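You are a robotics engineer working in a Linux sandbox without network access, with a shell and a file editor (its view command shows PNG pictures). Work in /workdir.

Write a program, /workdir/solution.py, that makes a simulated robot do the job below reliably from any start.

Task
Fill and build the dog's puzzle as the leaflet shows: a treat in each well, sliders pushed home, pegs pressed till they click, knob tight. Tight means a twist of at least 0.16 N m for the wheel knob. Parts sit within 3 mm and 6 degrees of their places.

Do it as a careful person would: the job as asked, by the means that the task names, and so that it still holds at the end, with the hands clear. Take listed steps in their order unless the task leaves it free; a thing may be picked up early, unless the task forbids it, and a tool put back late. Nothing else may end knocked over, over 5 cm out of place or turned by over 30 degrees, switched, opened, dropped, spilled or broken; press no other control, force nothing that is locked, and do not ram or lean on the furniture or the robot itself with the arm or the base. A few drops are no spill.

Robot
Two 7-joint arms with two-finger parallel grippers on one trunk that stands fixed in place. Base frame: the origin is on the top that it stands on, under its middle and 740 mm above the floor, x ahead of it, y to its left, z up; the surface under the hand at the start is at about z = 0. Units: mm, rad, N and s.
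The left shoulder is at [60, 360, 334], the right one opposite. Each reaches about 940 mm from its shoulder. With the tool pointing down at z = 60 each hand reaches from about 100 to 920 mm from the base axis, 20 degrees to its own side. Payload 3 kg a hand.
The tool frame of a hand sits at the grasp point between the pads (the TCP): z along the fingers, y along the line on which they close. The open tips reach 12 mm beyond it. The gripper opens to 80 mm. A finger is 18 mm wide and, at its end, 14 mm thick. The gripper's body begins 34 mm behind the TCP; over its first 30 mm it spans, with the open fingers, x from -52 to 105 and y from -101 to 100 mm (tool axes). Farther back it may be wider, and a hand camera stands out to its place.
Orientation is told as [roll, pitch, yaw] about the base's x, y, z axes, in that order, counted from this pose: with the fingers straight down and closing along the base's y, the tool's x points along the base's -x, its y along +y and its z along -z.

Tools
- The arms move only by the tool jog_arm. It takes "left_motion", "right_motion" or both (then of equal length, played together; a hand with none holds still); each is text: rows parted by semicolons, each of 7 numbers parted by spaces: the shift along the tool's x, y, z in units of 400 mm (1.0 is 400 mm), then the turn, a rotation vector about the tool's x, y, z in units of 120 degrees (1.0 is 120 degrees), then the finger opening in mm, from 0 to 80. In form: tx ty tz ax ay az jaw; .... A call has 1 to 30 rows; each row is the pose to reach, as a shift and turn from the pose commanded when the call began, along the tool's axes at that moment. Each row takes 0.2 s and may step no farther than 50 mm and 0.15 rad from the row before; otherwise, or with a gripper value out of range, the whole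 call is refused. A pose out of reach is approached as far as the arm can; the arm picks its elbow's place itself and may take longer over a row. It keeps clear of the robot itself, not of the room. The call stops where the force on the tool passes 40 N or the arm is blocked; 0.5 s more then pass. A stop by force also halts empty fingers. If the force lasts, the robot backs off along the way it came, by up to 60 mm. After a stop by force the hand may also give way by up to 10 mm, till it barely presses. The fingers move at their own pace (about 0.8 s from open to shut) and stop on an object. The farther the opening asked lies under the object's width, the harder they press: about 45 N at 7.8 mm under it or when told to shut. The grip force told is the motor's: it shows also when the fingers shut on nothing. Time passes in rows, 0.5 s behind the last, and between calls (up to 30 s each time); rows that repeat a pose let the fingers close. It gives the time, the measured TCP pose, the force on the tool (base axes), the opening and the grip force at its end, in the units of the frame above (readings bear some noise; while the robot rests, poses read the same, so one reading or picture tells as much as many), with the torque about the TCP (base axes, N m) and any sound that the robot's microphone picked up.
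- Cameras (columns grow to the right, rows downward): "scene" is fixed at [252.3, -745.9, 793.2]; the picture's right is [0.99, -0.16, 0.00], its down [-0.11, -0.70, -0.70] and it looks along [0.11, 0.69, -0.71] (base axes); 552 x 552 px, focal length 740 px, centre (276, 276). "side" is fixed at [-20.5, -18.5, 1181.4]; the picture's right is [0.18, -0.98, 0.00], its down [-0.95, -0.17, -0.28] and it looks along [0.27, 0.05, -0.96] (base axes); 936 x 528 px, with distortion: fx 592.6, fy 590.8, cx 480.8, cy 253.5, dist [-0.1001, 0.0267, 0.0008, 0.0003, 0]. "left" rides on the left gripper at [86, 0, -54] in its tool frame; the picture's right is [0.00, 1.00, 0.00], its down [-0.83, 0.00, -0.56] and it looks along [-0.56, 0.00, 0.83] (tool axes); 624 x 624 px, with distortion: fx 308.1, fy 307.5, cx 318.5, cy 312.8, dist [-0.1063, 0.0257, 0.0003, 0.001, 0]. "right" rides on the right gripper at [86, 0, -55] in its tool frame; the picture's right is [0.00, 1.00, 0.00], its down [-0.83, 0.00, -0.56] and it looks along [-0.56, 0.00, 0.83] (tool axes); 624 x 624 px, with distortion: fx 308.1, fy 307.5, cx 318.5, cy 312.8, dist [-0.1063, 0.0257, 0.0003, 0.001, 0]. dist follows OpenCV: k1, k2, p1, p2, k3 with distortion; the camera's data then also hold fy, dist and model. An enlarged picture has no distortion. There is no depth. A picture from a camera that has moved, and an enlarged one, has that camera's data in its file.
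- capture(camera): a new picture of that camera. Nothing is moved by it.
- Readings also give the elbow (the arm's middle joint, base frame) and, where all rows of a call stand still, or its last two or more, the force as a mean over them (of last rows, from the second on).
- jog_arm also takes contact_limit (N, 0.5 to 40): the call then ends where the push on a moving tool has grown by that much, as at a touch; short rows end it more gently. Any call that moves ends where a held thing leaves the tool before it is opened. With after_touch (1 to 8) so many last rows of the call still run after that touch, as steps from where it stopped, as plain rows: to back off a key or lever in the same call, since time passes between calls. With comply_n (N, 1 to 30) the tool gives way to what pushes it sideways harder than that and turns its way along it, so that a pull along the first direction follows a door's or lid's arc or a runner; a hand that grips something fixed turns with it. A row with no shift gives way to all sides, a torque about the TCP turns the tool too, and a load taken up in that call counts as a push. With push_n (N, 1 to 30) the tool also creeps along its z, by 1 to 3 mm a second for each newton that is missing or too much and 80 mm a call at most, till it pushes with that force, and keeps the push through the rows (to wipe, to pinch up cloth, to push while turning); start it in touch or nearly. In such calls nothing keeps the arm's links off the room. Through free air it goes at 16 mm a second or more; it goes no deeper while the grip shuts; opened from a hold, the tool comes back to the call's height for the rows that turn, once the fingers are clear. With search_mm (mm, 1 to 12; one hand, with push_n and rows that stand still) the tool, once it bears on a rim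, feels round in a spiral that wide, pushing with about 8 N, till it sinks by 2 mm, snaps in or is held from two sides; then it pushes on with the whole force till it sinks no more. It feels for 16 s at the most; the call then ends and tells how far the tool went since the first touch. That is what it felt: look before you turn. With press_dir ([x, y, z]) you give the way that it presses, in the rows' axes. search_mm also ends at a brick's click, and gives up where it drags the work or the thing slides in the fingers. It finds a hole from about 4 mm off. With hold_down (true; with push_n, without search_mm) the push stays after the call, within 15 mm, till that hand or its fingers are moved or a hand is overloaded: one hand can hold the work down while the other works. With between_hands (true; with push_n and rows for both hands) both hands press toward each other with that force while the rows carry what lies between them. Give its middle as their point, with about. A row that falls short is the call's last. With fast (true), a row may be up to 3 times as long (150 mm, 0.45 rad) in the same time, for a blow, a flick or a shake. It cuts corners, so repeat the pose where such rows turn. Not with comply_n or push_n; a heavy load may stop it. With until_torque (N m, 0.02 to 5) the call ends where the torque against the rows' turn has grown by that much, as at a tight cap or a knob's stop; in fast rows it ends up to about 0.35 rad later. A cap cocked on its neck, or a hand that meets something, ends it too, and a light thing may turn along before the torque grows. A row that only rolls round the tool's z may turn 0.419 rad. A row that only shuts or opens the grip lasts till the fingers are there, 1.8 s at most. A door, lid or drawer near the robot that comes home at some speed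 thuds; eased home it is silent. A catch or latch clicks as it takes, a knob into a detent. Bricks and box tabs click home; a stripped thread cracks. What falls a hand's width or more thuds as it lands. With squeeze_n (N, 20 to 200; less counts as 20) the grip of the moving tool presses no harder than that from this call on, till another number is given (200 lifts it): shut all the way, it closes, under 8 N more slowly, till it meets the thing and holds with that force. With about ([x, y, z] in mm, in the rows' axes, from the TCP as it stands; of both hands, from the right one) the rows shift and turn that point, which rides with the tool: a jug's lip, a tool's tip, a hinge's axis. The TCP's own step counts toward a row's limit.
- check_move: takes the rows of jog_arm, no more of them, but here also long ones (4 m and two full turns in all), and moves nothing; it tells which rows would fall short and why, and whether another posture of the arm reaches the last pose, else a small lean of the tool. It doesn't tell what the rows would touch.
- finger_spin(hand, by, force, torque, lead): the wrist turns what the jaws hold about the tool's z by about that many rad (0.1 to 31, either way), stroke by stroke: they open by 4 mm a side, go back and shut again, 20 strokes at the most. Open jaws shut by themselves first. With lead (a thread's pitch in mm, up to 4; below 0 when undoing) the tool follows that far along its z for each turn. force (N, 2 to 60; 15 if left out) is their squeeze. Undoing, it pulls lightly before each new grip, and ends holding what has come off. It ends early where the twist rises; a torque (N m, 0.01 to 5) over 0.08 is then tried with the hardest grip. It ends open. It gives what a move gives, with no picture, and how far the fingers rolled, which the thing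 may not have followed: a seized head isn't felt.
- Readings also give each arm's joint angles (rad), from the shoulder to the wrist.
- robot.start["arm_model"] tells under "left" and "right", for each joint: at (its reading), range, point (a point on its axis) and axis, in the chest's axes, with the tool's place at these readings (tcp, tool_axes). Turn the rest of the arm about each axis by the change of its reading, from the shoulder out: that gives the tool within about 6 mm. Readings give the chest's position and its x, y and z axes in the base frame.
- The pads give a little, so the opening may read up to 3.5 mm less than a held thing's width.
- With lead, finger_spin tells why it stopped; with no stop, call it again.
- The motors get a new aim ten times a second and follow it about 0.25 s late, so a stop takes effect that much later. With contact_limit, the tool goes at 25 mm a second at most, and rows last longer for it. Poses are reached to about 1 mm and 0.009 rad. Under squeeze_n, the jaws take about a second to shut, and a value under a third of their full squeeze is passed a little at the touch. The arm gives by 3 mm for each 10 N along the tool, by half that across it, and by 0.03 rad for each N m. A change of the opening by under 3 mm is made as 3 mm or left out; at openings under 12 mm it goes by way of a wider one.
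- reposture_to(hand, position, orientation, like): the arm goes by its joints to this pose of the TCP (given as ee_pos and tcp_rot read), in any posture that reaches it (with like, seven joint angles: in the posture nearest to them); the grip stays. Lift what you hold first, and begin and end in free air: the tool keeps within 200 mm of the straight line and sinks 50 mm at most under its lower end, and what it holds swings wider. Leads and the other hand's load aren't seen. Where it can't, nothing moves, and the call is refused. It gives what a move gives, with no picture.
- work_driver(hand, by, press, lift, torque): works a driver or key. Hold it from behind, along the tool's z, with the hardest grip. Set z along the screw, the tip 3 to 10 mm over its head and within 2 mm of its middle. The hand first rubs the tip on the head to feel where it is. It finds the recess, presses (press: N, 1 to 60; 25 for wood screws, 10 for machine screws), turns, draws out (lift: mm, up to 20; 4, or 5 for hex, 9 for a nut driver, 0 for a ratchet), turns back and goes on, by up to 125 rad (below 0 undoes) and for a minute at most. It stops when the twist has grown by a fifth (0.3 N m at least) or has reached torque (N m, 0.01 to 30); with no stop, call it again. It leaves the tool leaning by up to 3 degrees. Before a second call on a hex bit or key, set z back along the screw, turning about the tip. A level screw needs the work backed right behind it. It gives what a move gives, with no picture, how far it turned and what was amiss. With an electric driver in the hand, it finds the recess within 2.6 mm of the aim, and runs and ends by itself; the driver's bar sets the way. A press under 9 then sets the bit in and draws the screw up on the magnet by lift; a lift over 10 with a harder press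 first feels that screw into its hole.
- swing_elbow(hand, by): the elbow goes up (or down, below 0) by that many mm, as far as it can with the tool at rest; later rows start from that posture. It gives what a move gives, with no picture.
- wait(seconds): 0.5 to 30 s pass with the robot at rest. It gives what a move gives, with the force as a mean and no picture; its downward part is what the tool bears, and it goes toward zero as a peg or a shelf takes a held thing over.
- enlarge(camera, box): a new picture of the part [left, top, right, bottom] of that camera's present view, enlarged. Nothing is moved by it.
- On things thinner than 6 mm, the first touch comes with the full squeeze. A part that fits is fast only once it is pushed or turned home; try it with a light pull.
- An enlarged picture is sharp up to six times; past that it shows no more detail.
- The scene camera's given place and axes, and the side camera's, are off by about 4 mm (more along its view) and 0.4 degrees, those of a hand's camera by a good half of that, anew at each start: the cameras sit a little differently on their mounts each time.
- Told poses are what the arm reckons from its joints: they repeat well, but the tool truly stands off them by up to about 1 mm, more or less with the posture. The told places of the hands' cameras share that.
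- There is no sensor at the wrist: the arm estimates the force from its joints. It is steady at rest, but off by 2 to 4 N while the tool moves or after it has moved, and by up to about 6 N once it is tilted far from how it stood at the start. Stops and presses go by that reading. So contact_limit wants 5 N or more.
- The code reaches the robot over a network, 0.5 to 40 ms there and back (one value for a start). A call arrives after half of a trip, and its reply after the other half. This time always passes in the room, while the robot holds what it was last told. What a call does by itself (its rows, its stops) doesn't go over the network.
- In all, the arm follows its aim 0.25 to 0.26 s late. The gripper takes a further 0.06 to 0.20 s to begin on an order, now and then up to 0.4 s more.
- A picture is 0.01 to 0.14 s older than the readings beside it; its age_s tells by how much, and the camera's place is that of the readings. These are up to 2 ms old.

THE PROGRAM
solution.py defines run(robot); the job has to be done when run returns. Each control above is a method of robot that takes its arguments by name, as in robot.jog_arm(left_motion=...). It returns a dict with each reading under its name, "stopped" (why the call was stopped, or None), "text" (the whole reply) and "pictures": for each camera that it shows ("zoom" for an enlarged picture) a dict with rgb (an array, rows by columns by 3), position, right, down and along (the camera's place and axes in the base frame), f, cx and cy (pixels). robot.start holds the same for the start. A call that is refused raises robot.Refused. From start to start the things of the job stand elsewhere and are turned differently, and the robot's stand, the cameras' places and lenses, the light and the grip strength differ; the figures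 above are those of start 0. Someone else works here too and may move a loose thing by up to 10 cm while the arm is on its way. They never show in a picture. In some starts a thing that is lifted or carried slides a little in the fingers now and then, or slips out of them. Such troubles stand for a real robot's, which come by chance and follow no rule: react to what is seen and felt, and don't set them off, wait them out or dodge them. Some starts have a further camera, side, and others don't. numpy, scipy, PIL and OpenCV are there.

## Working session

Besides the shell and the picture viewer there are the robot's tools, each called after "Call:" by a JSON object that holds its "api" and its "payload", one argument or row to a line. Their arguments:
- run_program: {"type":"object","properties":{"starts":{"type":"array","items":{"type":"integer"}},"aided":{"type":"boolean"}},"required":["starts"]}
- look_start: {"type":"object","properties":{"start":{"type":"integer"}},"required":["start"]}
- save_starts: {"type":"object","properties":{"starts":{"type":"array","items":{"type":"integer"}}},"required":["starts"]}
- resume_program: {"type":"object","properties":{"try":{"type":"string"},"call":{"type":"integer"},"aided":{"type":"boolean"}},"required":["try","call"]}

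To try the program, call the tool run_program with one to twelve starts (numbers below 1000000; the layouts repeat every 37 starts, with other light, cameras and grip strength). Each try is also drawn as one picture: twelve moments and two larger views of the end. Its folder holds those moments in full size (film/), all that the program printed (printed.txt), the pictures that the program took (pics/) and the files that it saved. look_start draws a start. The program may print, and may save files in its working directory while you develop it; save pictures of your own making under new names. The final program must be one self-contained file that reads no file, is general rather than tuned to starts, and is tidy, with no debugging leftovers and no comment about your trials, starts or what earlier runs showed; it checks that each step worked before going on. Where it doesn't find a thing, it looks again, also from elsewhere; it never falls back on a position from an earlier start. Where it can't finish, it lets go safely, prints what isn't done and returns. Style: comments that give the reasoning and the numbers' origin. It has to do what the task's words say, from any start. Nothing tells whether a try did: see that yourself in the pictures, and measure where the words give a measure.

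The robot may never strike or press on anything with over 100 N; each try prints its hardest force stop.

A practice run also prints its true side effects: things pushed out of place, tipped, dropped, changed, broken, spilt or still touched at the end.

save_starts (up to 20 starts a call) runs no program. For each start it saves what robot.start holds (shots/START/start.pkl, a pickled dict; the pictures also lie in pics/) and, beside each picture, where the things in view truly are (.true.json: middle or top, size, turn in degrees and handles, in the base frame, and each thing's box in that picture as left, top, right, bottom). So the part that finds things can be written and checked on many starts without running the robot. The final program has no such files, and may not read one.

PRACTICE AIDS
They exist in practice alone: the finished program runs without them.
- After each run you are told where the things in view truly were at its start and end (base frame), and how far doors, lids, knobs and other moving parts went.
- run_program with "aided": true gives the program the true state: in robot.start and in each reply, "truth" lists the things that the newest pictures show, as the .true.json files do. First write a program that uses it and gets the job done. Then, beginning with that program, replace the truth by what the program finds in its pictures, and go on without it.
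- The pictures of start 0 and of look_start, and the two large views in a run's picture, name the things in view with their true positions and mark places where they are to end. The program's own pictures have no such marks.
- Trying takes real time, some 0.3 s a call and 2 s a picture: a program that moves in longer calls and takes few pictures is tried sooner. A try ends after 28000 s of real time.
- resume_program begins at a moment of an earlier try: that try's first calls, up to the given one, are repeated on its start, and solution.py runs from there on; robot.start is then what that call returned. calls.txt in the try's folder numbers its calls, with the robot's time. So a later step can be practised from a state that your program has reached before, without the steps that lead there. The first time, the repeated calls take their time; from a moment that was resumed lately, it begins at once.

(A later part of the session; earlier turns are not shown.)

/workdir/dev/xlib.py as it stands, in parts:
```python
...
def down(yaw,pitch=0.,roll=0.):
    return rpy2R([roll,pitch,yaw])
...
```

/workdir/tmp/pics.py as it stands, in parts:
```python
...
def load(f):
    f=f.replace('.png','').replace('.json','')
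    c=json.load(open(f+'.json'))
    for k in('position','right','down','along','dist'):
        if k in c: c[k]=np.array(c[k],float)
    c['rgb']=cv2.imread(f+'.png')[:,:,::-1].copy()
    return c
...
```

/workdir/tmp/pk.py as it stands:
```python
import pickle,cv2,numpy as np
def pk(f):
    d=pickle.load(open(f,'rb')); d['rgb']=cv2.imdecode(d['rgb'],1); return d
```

View /workdir/tmp/m1.png

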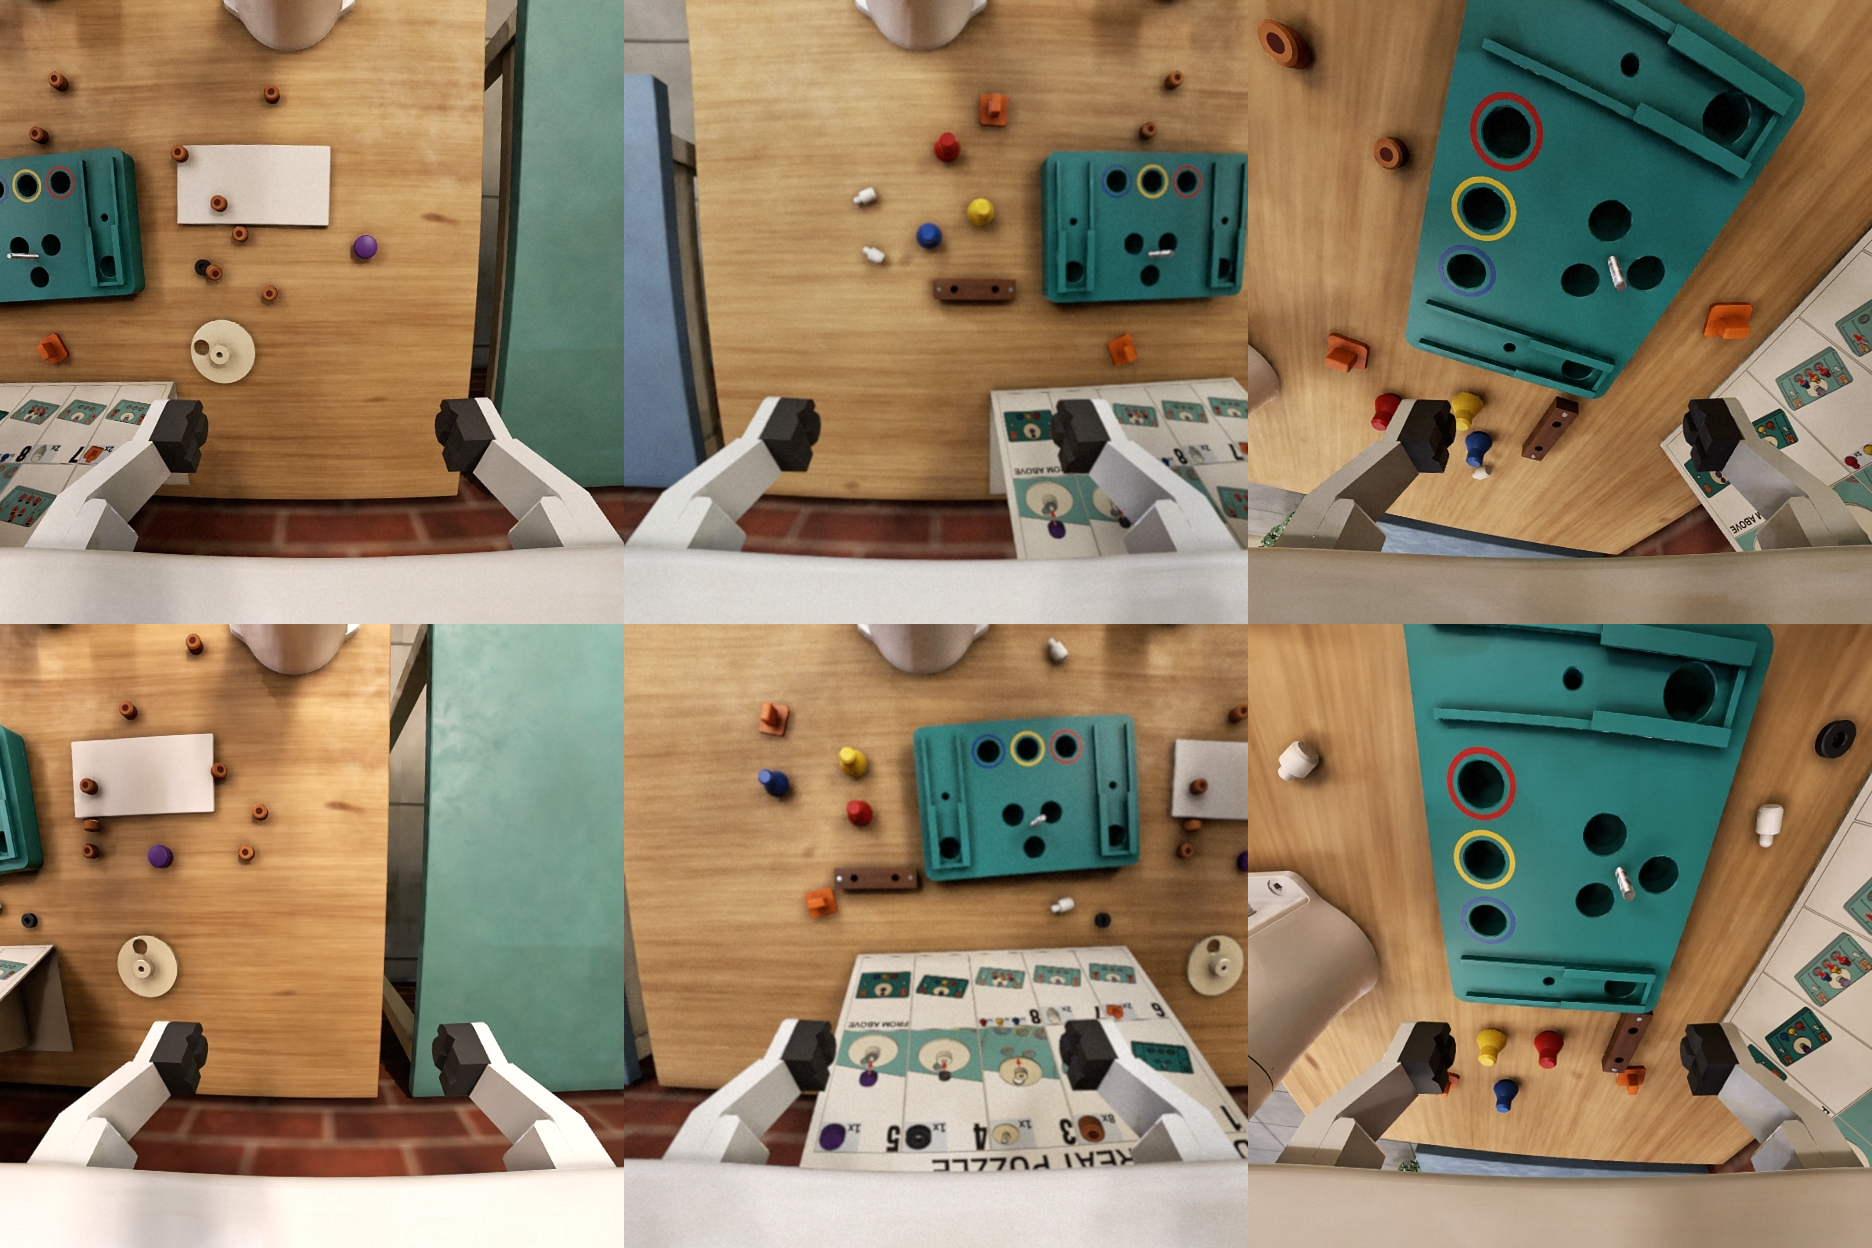

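```bash
cd /workdir; mkdir -p src; cat > src/a_head.py <<'E'
"""Fills and builds the dog's treat puzzle in the order of its leaflet.

Units are mm, rad, N and s. Things are found with the two hand cameras only, since the fixed
cameras stand too far off for fits of a millimetre and the side camera may be missing.
"""
import math
from dataclasses import dataclass, field

import cv2
import numpy as np
from scipy import ndimage
from scipy.optimize import least_squares
from scipy.spatial.transform import Rotation

UP = np.array([0.0, 0.0, 1.0])


class Trouble(Exception):
    """A step did not go as planned; the caller looks again and tries anew."""


# ---------------------------------------------------------------------------------------------
# Small geometry
# ---------------------------------------------------------------------------------------------

FINGERS_DOWN = np.diag([-1.0, 1.0, -1.0])  # the tool's axes at roll = pitch = yaw = 0


def turn(rotvec):
    return Rotation.from_rotvec(rotvec).as_matrix()


def rotvec_of(matrix):
    return Rotation.from_matrix(matrix).as_rotvec()


def turn_z(angle):
    c, s = math.cos(angle), math.sin(angle)
    return np.array([[c, -s, 0.0], [s, c, 0.0], [0.0, 0.0, 1.0]])


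def attitude(yaw, lean=0.0):
    """Tool axes with the closing line level. A lean above 0 raises the camera's side."""
    c, s = math.cos(lean), math.sin(lean)
    return turn_z(yaw) @ np.array([[c, 0.0, s], [0.0, 1.0, 0.0], [-s, 0.0, c]]) @ FINGERS_DOWN


def yaw_and_lean(axes):
    yaw = math.atan2(-axes[0, 1], axes[1, 1])
    along = turn_z(-yaw) @ axes[:, 2]
    return yaw, math.atan2(-along[0], -along[2])


def wrap(angle, period=2 * math.pi):
    return (angle + period / 2) % period - period / 2


def unit(vector):
    return np.asarray(vector, float) / np.linalg.norm(vector)


def level(angle):
    """The level direction at this angle from the base's x."""
    return np.array([math.cos(angle), math.sin(angle), 0.0])


def heading(vector):
    return math.atan2(vector[1], vector[0])


def apart(a, b):
    """Distance as seen from above."""
    return math.hypot(a[0] - b[0], a[1] - b[1])


E
cat > src/b_motion.py <<'E'
# ---------------------------------------------------------------------------------------------
# The arms
# ---------------------------------------------------------------------------------------------

class Chain:
    """One arm's kinematics, from robot.start["arm_model"], for many poses at a time."""

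    def __init__(self, model, chest):
        self.at = np.array(model["at"])
        self.limits = np.array(model["range"])
        self.points = np.array(model["point"]) + chest
        self.axes = np.array([unit(axis) for axis in model["axis"]])
        self.tcp = np.array(model["tcp"]) + chest
        self.tool = Rotation.from_matrix(np.array(model["tool_axes"]).T).as_matrix()
        self.shoulder = self.points[1]
        self.sense = np.sign(self.axes[0, 2])  # the two arms count their roll joints oppositely

    def forward(self, joints):
        """TCP, tool axes, and a point on and the direction of each joint's axis."""
        count = len(joints)
        spin, shift = np.tile(np.eye(3), (count, 1, 1)), np.zeros((count, 3))
        points, axes = np.zeros((count, 7, 3)), np.zeros((count, 7, 3))
        for i in range(7):
            points[:, i] = spin @ self.points[i] + shift
            axes[:, i] = spin @ self.axes[i]
            spin = spin @ turn(np.outer(joints[:, i] - self.at[i], self.axes[i]))
            shift = points[:, i] - spin @ self.points[i]
        return spin @ self.tcp + shift, spin @ self.tool, points, axes

    def roll(self, position, yaw):
        """The yaw counted from the arm's own direction, on the turn that the wrist can reach."""
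        middle = self.sense * -self.limits[6].mean()
        return wrap(yaw - heading(position - self.shoulder) - middle) + middle

    def solve(self, positions, axes):
        """Elbow-up joints for these poses, and how far they stay from the limits (rad).

        The third joint is held at 0, which keeps the elbow at its highest. A pose that is
        not reached gets a margin of -1.
        """
        positions, axes = np.reshape(positions, (-1, 3)), np.reshape(axes, (-1, 3, 3))
        wrists = positions - 207 * axes[:, :, 2]  # the wrist lies 207 mm behind the TCP
        bearing = np.arctan2(wrists[:, 1] - self.shoulder[1], wrists[:, 0] - self.shoulder[0])
        yaws = np.arctan2(-axes[:, 0, 1], axes[:, 1, 1])
        middle = self.limits[6].mean()
        joints = np.tile([0.0, 0.2, 0.0, 2.2, 0.0, 0.8, 0.0], (len(positions), 1))
        joints[:, 0] = self.sense * bearing
        joints[:, 6] = wrap(self.sense * (bearing - yaws) - middle) + middle
        free = [0, 1, 3, 4, 5, 6]
        for _ in range(14):
            tcp, tool, points, lines = self.forward(joints)
            miss = np.hstack([(positions - tcp) / 300, rotvec_of(axes @ tool.transpose(0, 2, 1))])
            jacobian = np.concatenate([np.cross(lines, tcp[:, None] - points) / 300, lines], 2)
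            jacobian = jacobian[:, free]
            normal = jacobian @ jacobian.transpose(0, 2, 1) + 1e-3 * np.eye(6)
            step = np.linalg.solve(normal, jacobian @ miss[:, :, None])[:, :, 0]
            joints[:, free] += step / np.maximum(1, np.abs(step).max(1) / 0.5)[:, None]
        margin = np.minimum(joints - self.limits[:, 0], self.limits[:, 1] - joints).min(1)
        # An elbow under 0.55 rad is close to stretched (0.47), where the arm turns sluggish.
        margin = np.minimum(margin, joints[:, 3] - 0.55)
        return joints, np.where(np.linalg.norm(miss, axis=1) < 0.004, margin, -1.0)


class Arm:
    """Moves one hand to poses in the base frame and keeps track of what it was told."""

    def __init__(self, link, name):
        self.link, self.name = link, name
        start = link.robot.start
        self.chain = Chain(start["arm_model"][name], np.array(start["chest position"]))
        self.jaw = float(np.clip(self.gap, 0, 80))
        self.aim, self.aim_axes = self.position, self.axes
        self.unsure = False

    def read(self, key):
        return self.link.readings[f"{self.name}_{key}"]

    @property
    def position(self):
        return np.array(self.read("ee_pos"), float)

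    @property
    def axes(self):
        return Rotation.from_euler("xyz", self.read("tcp_rot")).as_matrix() @ FINGERS_DOWN

    @property
    def gap(self):
        return self.read("finger_gap")

    @property
    def force(self):
        return np.array(self.read("contact_force"), float)

    def rows(self, poses):
        lines = []
        for position, axes, jaw in poses:
            shift = self.aim_axes.T @ (position - self.aim) / 400
            swing = rotvec_of(self.aim_axes.T @ axes) / math.radians(120)
            lines.append(" ".join(f"{value:.6f}" for value in (*shift, *swing, jaw)))
        return {f"{self.name}_motion": "; ".join(lines)}

    def track(self, share=1.0):
        """Rows count from the commanded pose, which isn't told: estimate it from readings."""
        self.aim = self.aim + share * (self.position - self.aim)
        self.aim_axes = turn(share * rotvec_of(self.axes @ self.aim_axes.T)) @ self.aim_axes

    def call(self, tool, **arguments):
        """A tool that moves this hand by itself."""
        reply = self.link.call(tool, hand=self.name, **arguments)
        self.track()
        self.unsure = True
        return reply

    def play(self, poses, touching=False, **options):
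        """Runs the poses as rows. The reply's "stopped" also tells of a row that fell short."""
        for first in range(0, len(poses), 30):
            part = poses[first:first + 30]
            reply = dict(self.link.call("jog_arm", **self.rows(part), **options))
            self.aim, self.aim_axes, self.jaw = part[-1]
            if "out of reach" in reply["text"]:
                reply["stopped"] = reply["stopped"] or "out of reach"
            if reply["stopped"] or "push_n" in options or "comply_n" in options:
                self.track()
                self.unsure = True
            elif not touching:
                # In free air a reading scatters by about 0.4 mm round the commanded pose.
                strayed = np.linalg.norm(self.position - self.aim) > 1.2
                self.track(1.0 if self.unsure or strayed else 0.3)
                self.unsure = False
            if reply["stopped"]:
                break
        return reply

    def straight(self, position=None, axes=None, jaw=None, step=40.0, swing=0.14):
        """Poses along a straight line from the aim, in steps of at most step and swing."""
        position = self.aim if position is None else np.asarray(position, float)
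        spin = np.zeros(3) if axes is None else rotvec_of(axes @ self.aim_axes.T)
        jaw = self.jaw if jaw is None else jaw
        shift = position - self.aim
        count = max(1, math.ceil(max(np.linalg.norm(shift) / step, np.linalg.norm(spin) / swing)))
        return [(self.aim + shift * k / count, turn(spin * k / count) @ self.aim_axes, jaw)
                for k in range(1, count + 1)]

    def go(self, position=None, axes=None, jaw=None, step=40.0, hold=0, **options):
        poses = self.straight(position, axes, jaw, step)
        return self.play(poses + poses[-1:] * hold, **options)

    def polar(self, position, axes):
        yaw, lean = yaw_and_lean(axes)
        away = position - self.chain.shoulder
        return np.array([math.hypot(away[0], away[1]), heading(away), position[2],
                         self.chain.roll(position, yaw), lean])

    def pose_at(self, polar):
        radius, bearing, height, roll, lean = polar
        position = self.chain.shoulder + radius * level(bearing)
        position[2] = height
        return position, attitude(bearing + roll, lean)

    def route(self, position, axes, jaw, height, pace):
        """Poses through free air to a goal: up, round the shoulder at this height, and down.

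        Going round the shoulder keeps the wrist within its turn and the elbow from folding
        shut, which it does nearer than about 300 mm; 340 mm leaves room for a lean.
        """
        start, goal = self.polar(self.aim, self.aim_axes), self.polar(position, axes)
        corners = [start]
        far = np.linalg.norm(position - self.aim) > 60 or abs(goal[3] - start[3]) > 0.5
        for end in (start, goal) if far else ():
            corner = end.copy()
            corner[0], corner[2] = max(end[0], 340), max(end[2], height)
            corners.append(corner)
        corners.append(goal)
        poses = []
        for a, b in zip(corners, corners[1:]):
            change = b - a
            length = math.hypot(change[0], change[1] * max(a[0], b[0]), change[2])
            angle = math.hypot(change[1] + change[3], change[4])
            rows = max(length / 150, angle / 0.45) / pace
            if rows > 0.02:
                count = math.ceil(rows)
                poses += [(*self.pose_at(a + change * k / count), jaw) for k in range(1, count + 1)]
        return poses or [(position, axes, jaw)]

    def shortfall(self, poses):
        """What check_move has against these poses, or None."""
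        text = self.link.robot.check_move(**self.rows(poses[:29] + poses[29:][-1:]))["text"]
        return text if "fall short" in text else None

    def raise_elbow(self):
        """The elbow drifts sideways over many moves; it is put back up before it gets far."""
        joints, margin = self.chain.solve(self.position, self.axes)
        if margin[0] > 0.03:
            now = np.array([self.read("joint angles")])
            elbows = [self.chain.forward(q)[2][0, 3] for q in (joints, now)]
            if np.linalg.norm(elbows[0] - elbows[1]) > 110:
                self.call("swing_elbow", by=float(elbows[0][2] - elbows[1][2]))

    def travel(self, position, axes, jaw=None, height=140.0, pace=0.7):
        """Goes to a pose through free air; pace is the share of the fastest rows."""
        position = np.asarray(position, float)
        jaw = self.jaw if jaw is None else jaw
        reply = self.play(self.route(position, axes, jaw, height, pace), fast=True)
        if reply["stopped"]:
            raise Trouble(f"the {self.name} hand did not get there: {reply['stopped']}")


class Link:
    """The robot, with its latest readings."""

    def __init__(self, robot):
        self.robot = robot
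        self.readings = dict(robot.start)

    def call(self, tool, **arguments):
        reply = getattr(self.robot, tool)(**arguments)
        self.readings.update(reply)
        return reply


E
cat > tmp/tk.py <<'E'
import sys,pickle,glob,time
sys.path.insert(0,'tmp')
exec(open('src/a_head.py').read()+open('src/b_motion.py').read())
from pk import pk
st=pickle.load(open('shots/7/start.pkl','rb'))
for n,L in(('left','L'),('right','R')):
    c=Chain(st['arm_model'][n],np.array(st['chest position']))
    for f in sorted(glob.glob(f'runs/010_start7/?{L}?.pkl')):
        d=pk(f); p,R,pts,_=c.forward(np.array([d['q']]))
        Rm=Rotation.from_euler('xyz',d['rot']).as_matrix()@FINGERS_DOWN
        q,m=c.solve(d['ee'],Rm)
        print(n,np.round(p[0]-d['ee'],1),np.round(rotvec_of(R[0]@Rm.T),3),np.round(d['q'],2),np.round(q[0],2),np.round(m,2),round(c.roll(np.array(d['ee']),yaw_and_lean(Rm)[0]),2))
    for z in(18,60,140,200):
      for lean in(0,15,30,45,-25):
        rs=np.arange(100,950,5.); P=np.array([c.shoulder*[1,1,0]+[r,0,z] for r in rs]); t=time.time()
        q,m=c.solve(P,np.array([attitude(0,math.radians(lean))]*len(rs)))
        ok=rs[m>0.05]; print(n,z,lean,ok.min(),ok.max(),len(ok)==(ok.max()-ok.min())/5+1,round(time.time()-t,3))
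E
python3 tmp/tk.py
```

```text
left [-0.1 -0.4  0.5] [-0.     0.    -0.002] [ 0.26  0.08  0.61  2.37 -0.07  0.71  1.25] [0.87 0.06 0.   2.37 0.   0.71 1.2 ] [0.67] 1.2
left [-0.  0.  0.] [-0.001  0.001  0.001] [ 0.2   0.08  0.67  2.37 -0.08  0.71 -0.2 ] [ 0.87  0.07  0.    2.37 -0.    0.71 -0.25] [0.67] -0.26
left [ 0.1 -0.2  0.7] [-0.    -0.001 -0.   ] [ 0.13  0.09  0.74  2.37 -0.09  0.71 -1.64] [ 0.87  0.06  0.    2.37 -0.    0.71 -1.7 ] [0.67] -1.71
left [ 0.4  0.7 -0.3] [-0.    -0.     0.001] [-0.14 -0.06  0.06  1.97 -0.03  1.68 -0.07] [-0.07 -0.06  0.    1.97 -0.03  1.68 -0.07] [1.07] -0.09
left [ 0.2 -0.1  0.5] [ 0.001 -0.     0.001] [-0.66 -0.02  0.29  1.92 -0.16  1.65 -0.35] [-0.37 -0.02  0.    1.92 -0.16  1.65 -0.35] [1.11] -0.44
left 18 0 290.0 795.0 True 0.012
left 18 15 245.0 740.0 True 0.012
left 18 30 185.0 680.0 True 0.012
left 18 45 120.0 625.0 True 0.012
left 18 -25 455.0 865.0 True 0.012
left 60 0 310.0 800.0 True 0.012
left 60 15 255.0 745.0 True 0.011
left 60 30 200.0 685.0 True 0.011
left 60 45 140.0 630.0 True 0.011
left 60 -25 405.0 870.0 True 0.011
left 140 0 320.0 805.0 True 0.011
left 140 15 260.0 745.0 True 0.011
left 140 30 200.0 690.0 True 0.011
left 140 45 145.0 630.0 True 0.011
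left 140 -25 395.0 880.0 True 0.011
left 200 0 305.0 800.0 True 0.011
left 200 15 245.0 740.0 True 0.013
left 200 30 185.0 685.0 True 0.019
left 200 45 135.0 625.0 True 0.019
left 200 -25 400.0 880.0 True 0.019
right [-0.4  0.3 -0.2] [0.001 0.    0.001] [ 0.34 -0.04  0.46  2.5   0.04  0.68  1.17] [ 0.8  -0.04  0.    2.5   0.01  0.68  1.2 ] [0.54] -1.2
right [0.  0.1 0.2] [ 0.001 -0.001 -0.   ] [ 0.38 -0.04  0.42  2.49  0.02  0.69 -0.27] [ 0.8  -0.03  0.    2.49 -0.    0.69 -0.25] [0.55] 0.25
right [ 0.5 -0.1  0.3] [ 0.001 -0.001 -0.002] [ 0.42 -0.04  0.39  2.49  0.02  0.68 -1.72] [ 0.8  -0.03  0.    2.49 -0.    0.69 -1.71] [0.54] 1.71
right [ 0.1 -0.1 -0.3] [-0.001  0.    -0.   ] [ 0.12 -0.07 -0.07  1.98  0.02  1.68  0.05] [ 0.05 -0.07  0.    1.98  0.03  1.68  0.05] [1.06] -0.07
right [-0.4  0.   0.1] [-0.  0.  0.] [-0.05 -0.06 -0.24  1.97 -0.14  1.66 -0.27] [-0.3  -0.05  0.    1.97 -0.13  1.66 -0.28] [1.07] 0.36
right 18 0 290.0 795.0 True 0.023
right 18 15 245.0 740.0 True 0.024
right 18 30 185.0 680.0 True 0.024
right 18 45 120.0 625.0 True 0.023
right 18 -25 455.0 865.0 True 0.023
right 60 0 310.0 800.0 True 0.024
right 60 15 255.0 745.0 True 0.024
right 60 30 200.0 685.0 True 0.023
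right 60 45 140.0 630.0 True 0.021
right 60 -25 405.0 870.0 True 0.012
right 140 0 320.0 805.0 True 0.012
right 140 15 260.0 745.0 True 0.012
right 140 30 200.0 685.0 True 0.012
right 140 45 145.0 630.0 True 0.011
right 140 -25 395.0 880.0 True 0.012
right 200 0 305.0 800.0 True 0.013
right 200 15 245.0 740.0 True 0.013
right 200 30 185.0 680.0 True 0.013
right 200 45 135.0 625.0 True 0.016
right 200 -25 400.0 880.0 True 0.02
```

```bash
cd /workdir; cat > dev/xutil.py <<'E'
import sys,pickle
def show(A,tag,r=None):
    L=A.link.readings;n=A.name
    print(tag,n,'t',L['clock'],'pos',L[n+'_ee_pos'],'err',np.round(A.position-A.aim,1),'rot',L[n+'_tcp_rot'],'F',L[n+'_contact_force'],'gap',L[n+'_finger_gap'],L[n+'_finger_force'],'q',L[n+'_joint angles'][2])
    if r is not None:
        keep=[l for l in r['text'].split('\n') if not l.startswith(('left_','right_','chest','clock')) and 'joints allow' not in l]
        if keep: print('   >>',' | '.join(keep)[:400])
def proj(c,P):
    d=np.atleast_2d(P)-c['position']
    z=d@c['along']; x=d@c['right']/z; y=d@c['down']/z
    if 'dist' in c:
        k1,k2,p1,p2,k3=c['dist']; r2=x*x+y*y; g=1+k1*r2+k2*r2*r2+k3*r2**3
        x,y=x*g+2*p1*x*y+p2*(r2+2*x*x), y*g+p1*(r2+2*y*y)+2*p2*x*y
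    return np.stack([c['cx']+c['f']*x,c['cy']+c.get('fy',c['f'])*y],-1)
def keep(link,cam,p,name):
    d=dict(p); L=link.readings
    if cam in('left','right'): d['ee']=L[cam+'_ee_pos']; d['rot']=L[cam+'_tcp_rot']; d['gap']=L[cam+'_finger_gap']
    d['truth']=L.get('truth'); d['rgb']=cv2.imencode('.png',p['rgb'])[1]
    pickle.dump(d,open(name+'.pkl','wb'))
def snap(link,cam,name,P=None,half=80):
    p=link.call('capture',camera=cam)['pictures'][cam]; keep(link,cam,p,name)
    if P is not None:
        u,v=proj(p,np.array(P,float))[0]; H,W=p['rgb'].shape[:2]; u=np.clip(u,half,W-half); v=np.clip(v,half,H-half)
        z=link.call('enlarge',camera=cam,box=[int(k) for k in(u-half,v-half,u+half,v+half)])['pictures']['zoom']; keep(link,cam,z,name+'z')
def tru(link,key,near=None):
    T=[t for t in link.readings.get('truth',[]) if key in t['name']]
    if near is not None: T=sorted(T,key=lambda t:apart(t['centre'],near))[:1]
    for t in T: print('   truth',t['name'],t['centre'],t['yaw'],t['tilt'])
def B(x,y): return [388+y,20-x]
def pick(A,xy,z,yaw,open_,sq=20,H=140,lean=0.):
    A.travel([*xy,H],attitude(yaw,lean),open_); show(A,'over'); A.go([*xy,z+10],attitude(yaw,lean)); A.go([*xy,z],attitude(yaw,lean),step=5)
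    r=A.go(jaw=0,squeeze_n=sq); show(A,'grip',r)
    A.go([*xy,H])
E
cat > dev/x4.py <<'E'
def peg(k,lean,sq):
    A=Arm(k,'right'); rad=math.radians
    sh=np.array([0.71,-0.70]); H=np.array([350.,-259])-sh*6
    pick(A,H,13.3,2.363,35,30); snap(k,'right','p0',A.aim,75)
    Q=np.array([450,-470.]); 
    y0=0 if lean>0 else 2.6
    A.travel([*Q,100],attitude(y0)); show(A,'relay')
    A.go([*Q,25]); A.go([*Q,13.6],step=3); A.go(jaw=30,hold=1); A.go([*Q,100]); snap(k,'right','p1',[*Q,9],60); tru(k,'peg',Q)
    sh=-level(y0)
    y1=0 if lean>0 else y0-math.pi
    R=attitude(y1,rad(lean))
    z=15.5
    A.travel([*Q,80],R); snap(k,'right','p2',[*Q,9],70)
    A.go([*Q,25],R); A.go([*Q,z],R,step=3); show(A,'at')
    A.go(jaw=0,squeeze_n=sq); show(A,'grip'); P0,Rm=A.position,A.axes; snap(k,'right','p3',A.aim+[0,0,-6],80)
    A.go([*Q,120]); snap(k,'right','p4',A.aim+[0,0,-6],80); tru(k,'peg',Q)
    tip=Rm.T@(np.array([*Q,9])+sh*22-P0); print('tip',tip,'axis',Rm.T@sh)
    R=attitude(math.pi/2,rad(lean-90)) if lean>0 else attitude(math.pi,rad(lean+90))
    hole=np.array([*B(118,-8),31.])
    A.travel(hole-R@tip+[0,0,60],R,height=170); show(A,'above')
    A.go(hole-R@tip+[0,0,6],R); snap(k,'right','p5',hole+[0,0,12],90); tru(k,'peg',hole); show(A,'hover')
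    snap(k,'side','p5s',hole,45)
    r=A.go(hole-R@tip+[0,0,-13],step=1,contact_limit=6); show(A,'touch',r); print('tip at',A.position+A.axes@tip-hole); tru(k,'peg',hole)
    snap(k,'right','p6',hole+[0,0,12],90)
    r=A.go(hold=1,push_n=8,search_mm=3,press_dir=[float(v) for v in A.aim_axes.T@-UP]); show(A,'search',r); print('tip at',A.position+A.axes@tip-hole)
    snap(k,'right','p7',hole+[0,0,12],90)
    A.go(jaw=28,hold=2); A.go(A.aim+[0,0,70]); snap(k,'right','p8',hole,60); tru(k,'peg',hole)
    A.travel([*hole[:2],120],attitude(math.pi/2),0); A.go([*hole[:2],82],attitude(math.pi/2)); snap(k,'right','p9',hole+[0,0,12],90); tru(k,'peg',hole)
    r=A.go([*hole[:2],60],step=1.5,contact_limit=5); show(A,'top',r)
    for i in range(16):
        r=A.go(A.aim+[0,0,-1.5],touching=True); show(A,'press',r)
        if A.force[2]>30 or r['stopped']: break
    A.go(A.aim+[0,0,50]); snap(k,'right','pa',hole+[0,0,12],70); tru(k,'peg',hole); tru(k,'board')
def slider(k):
    A=Arm(k,'right')
    for xy,yaw,sg,off in(((378,-194),78-90,1,1.8),((537,-69),-169+90+180,-1,-1.5)):
        pick(A,xy,22,math.radians(yaw),35,40); snap(k,'right','s0%d'%sg,A.aim+[0,0,-10],120)
        S=B(sg*118-off,-45)
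        A.travel([*S,100],attitude(0)); A.go([*S,63],attitude(0)); show(A,'hover'); snap(k,'right','s1%d'%sg,A.aim+[0,0,-15],130)
        r=A.go(hold=1,push_n=8,search_mm=4); show(A,'search',r); tru(k,'slider',S)
        y0=A.aim[1]; z=A.aim[2]
        if sg==1:
            for y in (-10,20,50,56,59,62,65):
                r=A.go([B(118,y)[0],y0,A.aim[2]],step=6,push_n=3); show(A,'slide %d'%y,r); tru(k,'slider',A.aim); tru(k,'board')
            A.go(jaw=25,hold=1)
        else:
            A.go(jaw=26,hold=1); A.go(A.aim+[0,0,25]); c=B(-118,-45-13-9-8)
            A.go([*c,z+25],jaw=0); A.go([*c,z+3],step=10); show(A,'behind')
            for y in (-10,20,50,56,59,62,65):
                r=A.go([*B(-118,y-22),z+3],step=8,touching=True); show(A,'push %d'%y,r); tru(k,'slider',A.aim); tru(k,'board')
            A.go(A.aim+[-8,0,0])
        A.go(A.aim+[0,0,80]); snap(k,'right','s2%d'%sg,[*B(sg*118,62),40],90); tru(k,'slider',A.aim); tru(k,'board')
def posture(k):
    A=Arm(k,'right')
    A.travel([310,-259,130],attitude(0)); show(A,'near'); print(A.read('joint angles'),A.read('elbow'))
    A.travel([480,-400,140],attitude(0)); show(A,'out'); print(A.read('joint angles'),A.read('elbow'))
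    A.raise_elbow(); show(A,'elbow'); print(A.read('joint angles'),A.read('elbow'))
    r=A.call('swing_elbow',by=100); show(A,'elbow',r); print(A.read('joint angles'),A.read('elbow'))
    for p,R in(([400,-100,140],attitude(2.5)),([350,-600,140],attitude(-1.5))):
        q,m=A.chain.solve(p,R)
        r=A.call('reposture_to',position=p,orientation=[float(v) for v in Rotation.from_matrix(R@FINGERS_DOWN).as_euler('xyz')],like=[float(v) for v in q[0]]); show(A,'repost',r); print(q,A.read('joint angles'),A.read('elbow'))
    for p,R in(([400,-100,140],attitude(2.5)),([350,-600,140],attitude(-1.5))):
        A.travel(p,R); show(A,'travel'); print(A.read('joint angles'),A.read('elbow'))
    for p,R in(([400,-100,140],attitude(2.5)),([350,-600,140],attitude(-1.5))):
        A.travel(p,R,pace=1.0); show(A,'travel1'); print(A.read('joint angles'),A.read('elbow'))
    A.travel([335,-750,350],attitude(-0.9)); show(A,'park')
    A=Arm(k,'left')
    for xy,ln in(((138,262),45),((184,343),45),((214,102),20),((234,54),0)):
        yaw=heading(np.array([*xy,0])-A.chain.shoulder); R=attitude(yaw,math.radians(ln))
        print(xy,A.chain.solve([*xy,16],R)[1],A.shortfall(A.route(np.array([*xy,100.]),R,34,140,0.7)))
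        try: A.travel([*xy,100],R,34)
        except Trouble as e: print(e)
        show(A,'hover'); snap(k,'left','t0%d'%xy[0],[*xy,8],60); print(A.shortfall(A.straight([*xy,16])))
        r=A.go([*xy,16],step=20); show(A,'down',r); snap(k,'left','t1%d'%xy[0],[*xy,8],80)
        r=A.go(jaw=0,squeeze_n=20); show(A,'grip',r); A.go(A.aim+[0,0,50]); snap(k,'left','t2%d'%xy[0],A.aim+[0,0,-8],80); tru(k,'treat',A.aim)
        A.go(A.aim-[0,0,49],step=20); A.go(jaw=34); A.go(A.aim+[0,0,70]); print(A.read('joint angles'),A.read('elbow'))
def run(robot):
    sys.stdout=open('log.txt','w',buffering=1)
    k=Link(robot); s=round(robot.start['left_ee_pos'][0])
    if s==515: peg(k,50,30)
    if s==582: peg(k,-28,30)
    if s==553: slider(k)
    if s==543: posture(k)
E
cat src/a_head.py src/b_motion.py dev/xutil.py dev/x4.py > solution.py; python3 -c "import solution"
```

```text
(no output)
```

Call:
{"api": "run_program", "payload": {
  "starts": [0,37,74,111],
  "aided": true
}}

```text
start 0: the program ran to its end; ended at 52 s after 60 calls; force stops 0; side effects: none; picture: runs/016_start0/film.png
truly, at the start (base frame, mm): puzzle board middle [388.0, 20.0, 37.0], turned -90.0 degrees; round dog treat middle [565.0, 263.0, 8.0], turned 44.0 degrees; round dog treat middle [369.0, 200.0, 11.0], turned -3.0 degrees; round dog treat middle [570.0, 72.0, 8.0], turned 163.0 degrees; round dog treat middle [138.0, 262.0, 8.0], turned -97.0 degrees; round dog treat middle [184.0, 343.0, 8.0], turned -36.0 degrees; round dog treat middle [479.0, 378.0, 8.0], turned -174.0 degrees; round dog treat middle [214.0, 102.0, 8.0], turned 12.0 degrees; round dog treat middle [234.0, 54.0, 8.0], turned 79.0 degrees; window wheel middle [479.0, 261.0, 11.0], turned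 -86.0 degrees; wheel collar middle [575.0, 531.0, 5.0], turned -65.0 degrees; puzzle slider middle [537.0, -69.0, 14.0], turned -169.0 degrees; puzzle slider middle [378.0, -194.0, 14.0], turned 78.0 degrees; red cone middle [555.0, -332.0, 21.0], turned 95.0 degrees; yellow cone middle [538.0, -207.0, 21.0], turned 9.0 degrees; blue cone middle [296.0, -319.0, 21.0], turned 71.0 degrees
truly, at the end (base frame, mm): puzzle board middle [388.0, 20.0, 37.0], turned -90.0 degrees; round dog treat middle [565.0, 263.0, 8.0], turned 44.0 degrees; round dog treat middle [369.0, 200.0, 11.0], turned -3.0 degrees; round dog treat middle [570.0, 72.0, 8.0], turned 163.0 degrees; round dog treat middle [138.0, 262.0, 8.0], turned -97.0 degrees; round dog treat middle [184.0, 343.0, 8.0], turned -36.0 degrees; round dog treat middle [479.0, 378.0, 8.0], turned -174.0 degrees; round dog treat middle [214.0, 102.0, 8.0], turned 12.0 degrees; round dog treat middle [234.0, 54.0, 8.0], turned 79.0 degrees; window wheel middle [479.0, 261.0, 11.0], turned -86.0 degrees; wheel collar middle [575.0, 531.0, 5.0], turned -65.0 degrees; puzzle slider middle [537.0, -69.0, 14.0], turned -169.0 degrees; puzzle slider middle [378.0, -194.0, 14.0], turned 78.0 degrees; red cone middle [555.0, -332.0, 21.0], turned 95.0 degrees; yellow cone middle [538.0, -207.0, 21.0], turned 9.0 degrees; blue cone middle [296.0, -319.0, 21.0], turned 71.0 degrees

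start 37: the program crashed; ended at 28 s after 26 calls; force stops 0; side effects: puzzle stop1 is still touched; picture: runs/016_start37/film.png
truly, at the start (base frame, mm): puzzle board middle [388.0, 20.0, 37.0], turned -90.0 degrees; round dog treat middle [565.0, 263.0, 8.0], turned 44.0 degrees; round dog treat middle [369.0, 200.0, 11.0], turned -3.0 degrees; round dog treat middle [570.0, 72.0, 8.0], turned 163.0 degrees; round dog treat middle [138.0, 262.0, 8.0], turned -97.0 degrees; round dog treat middle [184.0, 343.0, 8.0], turned -36.0 degrees; round dog treat middle [479.0, 378.0, 8.0], turned -174.0 degrees; round dog treat middle [214.0, 102.0, 8.0], turned 12.0 degrees; round dog treat middle [234.0, 54.0, 8.0], turned 79.0 degrees; window wheel middle [479.0, 261.0, 11.0], turned -86.0 degrees; wheel collar middle [575.0, 531.0, 5.0], turned -65.0 degrees; puzzle slider middle [537.0, -69.0, 14.0], turned -169.0 degrees; puzzle slider middle [378.0, -194.0, 14.0], turned 78.0 degrees; red cone middle [555.0, -332.0, 21.0], turned 95.0 degrees; yellow cone middle [538.0, -207.0, 21.0], turned 9.0 degrees; blue cone middle [296.0, -319.0, 21.0], turned 71.0 degrees
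truly, at the end (base frame, mm): puzzle board middle [388.0, 20.0, 37.0], turned -90.0 degrees; round dog treat middle [565.0, 263.0, 8.0], turned 44.0 degrees; round dog treat middle [369.0, 200.0, 11.0], turned -3.0 degrees; round dog treat middle [570.0, 72.0, 8.0], turned 163.0 degrees; round dog treat middle [138.0, 262.0, 8.0], turned -97.0 degrees; round dog treat middle [184.0, 343.0, 8.0], turned -36.0 degrees; round dog treat middle [479.0, 378.0, 8.0], turned -174.0 degrees; round dog treat middle [214.0, 102.0, 8.0], turned 12.0 degrees; round dog treat middle [234.0, 54.0, 8.0], turned 79.0 degrees; window wheel middle [479.0, 261.0, 11.0], turned -86.0 degrees; wheel collar middle [575.0, 531.0, 5.0], turned -65.0 degrees; puzzle slider middle [537.0, -69.0, 14.0], turned -169.0 degrees; puzzle slider middle [378.0, -194.0, 14.0], turned 78.0 degrees; red cone middle [555.0, -332.0, 21.0], turned 95.0 degrees; yellow cone middle [538.0, -207.0, 21.0], turned 9.0 degrees; blue cone middle [296.0, -319.0, 21.0], turned 71.0 degrees
Traceback (most recent call last):
  File "solution.py", line 409, in run
    if s==582: peg(k,-28,30)
               ~~~^^^^^^^^^^
  File "solution.py", line 348, in peg
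    A.travel(hole-R@tip+[0,0,60],R,height=170); show(A,'above')
    ~~~~~~~~^^^^^^^^^^^^^^^^^^^^^^^^^^^^^^^^^^
  File "solution.py", line 280, in travel
    raise Trouble(f"the {self.name} hand did not get there: {reply['stopped']}")
<run_path>.Trouble: the right hand did not get there: out of reach

start 74: the program ran to its end; ended at 52 s after 50 calls; force stops 7, the hardest at 40 N; side effects: none; picture: runs/016_start74/film.png
truly, at the start (base frame, mm): puzzle board middle [388.0, 20.0, 37.0], turned -90.0 degrees; round dog treat middle [565.0, 262.0, 8.0], turned 44.0 degrees; round dog treat middle [369.0, 200.0, 11.0], turned -3.0 degrees; round dog treat middle [570.0, 71.0, 8.0], turned 163.0 degrees; round dog treat middle [139.0, 262.0, 8.0], turned -97.0 degrees; round dog treat middle [184.0, 343.0, 8.0], turned -36.0 degrees; round dog treat middle [479.0, 378.0, 8.0], turned -174.0 degrees; round dog treat middle [214.0, 102.0, 8.0], turned 12.0 degrees; round dog treat middle [234.0, 54.0, 8.0], turned 79.0 degrees; window wheel middle [479.0, 261.0, 11.0], turned -86.0 degrees; wheel collar middle [576.0, 531.0, 5.0], turned -65.0 degrees; puzzle slider middle [537.0, -69.0, 14.0], turned -169.0 degrees; puzzle slider middle [378.0, -194.0, 14.0], turned 78.0 degrees; red cone middle [554.0, -333.0, 21.0], turned 95.0 degrees; yellow cone middle [538.0, -207.0, 21.0], turned 9.0 degrees; blue cone middle [296.0, -319.0, 21.0], turned 71.0 degrees
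truly, at the end (base frame, mm): puzzle board middle [392.0, 19.0, 37.0], turned -89.0 degrees; round dog treat middle [565.0, 262.0, 8.0], turned 44.0 degrees; round dog treat middle [369.0, 200.0, 11.0], turned -3.0 degrees; round dog treat middle [570.0, 71.0, 8.0], turned 163.0 degrees; round dog treat middle [139.0, 262.0, 8.0], turned -97.0 degrees; round dog treat middle [184.0, 343.0, 8.0], turned -36.0 degrees; round dog treat middle [479.0, 378.0, 8.0], turned -174.0 degrees; round dog treat middle [214.0, 102.0, 8.0], turned 12.0 degrees; round dog treat middle [234.0, 54.0, 8.0], turned 79.0 degrees; window wheel middle [479.0, 261.0, 11.0], turned -86.0 degrees; wheel collar middle [576.0, 531.0, 5.0], turned -65.0 degrees; puzzle slider middle [452.0, 138.0, 45.0], turned 91.0 degrees; puzzle slider middle [438.0, -99.0, 45.0], turned 90.0 degrees; red cone middle [554.0, -333.0, 21.0], turned 95.0 degrees; yellow cone middle [538.0, -207.0, 21.0], turned 9.0 degrees; blue cone middle [296.0, -319.0, 21.0], turned 71.0 degrees

start 111: the program ran to its end; ended at 70 s after 71 calls; force stops 0; side effects: none; picture: runs/016_start111/film.png
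truly, at the start (base frame, mm): puzzle board middle [388.0, 20.0, 37.0], turned -90.0 degrees; round dog treat middle [565.0, 263.0, 8.0], turned 44.0 degrees; round dog treat middle [369.0, 200.0, 11.0], turned -3.0 degrees; round dog treat middle [570.0, 72.0, 8.0], turned 163.0 degrees; round dog treat middle [138.0, 262.0, 8.0], turned -97.0 degrees; round dog treat middle [184.0, 343.0, 8.0], turned -36.0 degrees; round dog treat middle [479.0, 378.0, 8.0], turned -174.0 degrees; round dog treat middle [214.0, 102.0, 8.0], turned 12.0 degrees; round dog treat middle [234.0, 54.0, 8.0], turned 79.0 degrees; window wheel middle [479.0, 261.0, 11.0], turned -86.0 degrees; wheel collar middle [575.0, 531.0, 5.0], turned -65.0 degrees; puzzle slider middle [537.0, -69.0, 14.0], turned -169.0 degrees; puzzle slider middle [378.0, -194.0, 14.0], turned 78.0 degrees; red cone middle [555.0, -332.0, 21.0], turned 95.0 degrees; yellow cone middle [538.0, -207.0, 21.0], turned 9.0 degrees; blue cone middle [296.0, -319.0, 21.0], turned 71.0 degrees
truly, at the end (base frame, mm): puzzle board middle [388.0, 20.0, 37.0], turned -90.0 degrees; round dog treat middle [565.0, 263.0, 8.0], turned 44.0 degrees; round dog treat middle [369.0, 200.0, 11.0], turned -3.0 degrees; round dog treat middle [570.0, 72.0, 8.0], turned 163.0 degrees; round dog treat middle [138.0, 262.0, 8.0], turned -97.0 degrees; round dog treat middle [184.0, 343.0, 8.0], turned -36.0 degrees; round dog treat middle [479.0, 378.0, 8.0], turned -174.0 degrees; round dog treat middle [214.0, 103.0, 8.0], turned 12.0 degrees; round dog treat middle [234.0, 54.0, 8.0], turned 79.0 degrees; window wheel middle [479.0, 261.0, 11.0], turned -86.0 degrees; wheel collar middle [575.0, 531.0, 5.0], turned -65.0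 degrees; puzzle slider middle [537.0, -69.0, 14.0], turned -169.0 degrees; puzzle slider middle [378.0, -194.0, 14.0], turned 78.0 degrees; red cone middle [555.0, -332.0, 21.0], turned 95.0 degrees; yellow cone middle [538.0, -207.0, 21.0], turned 9.0 degrees; blue cone middle [296.0, -319.0, 21.0], turned 71.0 degrees
```

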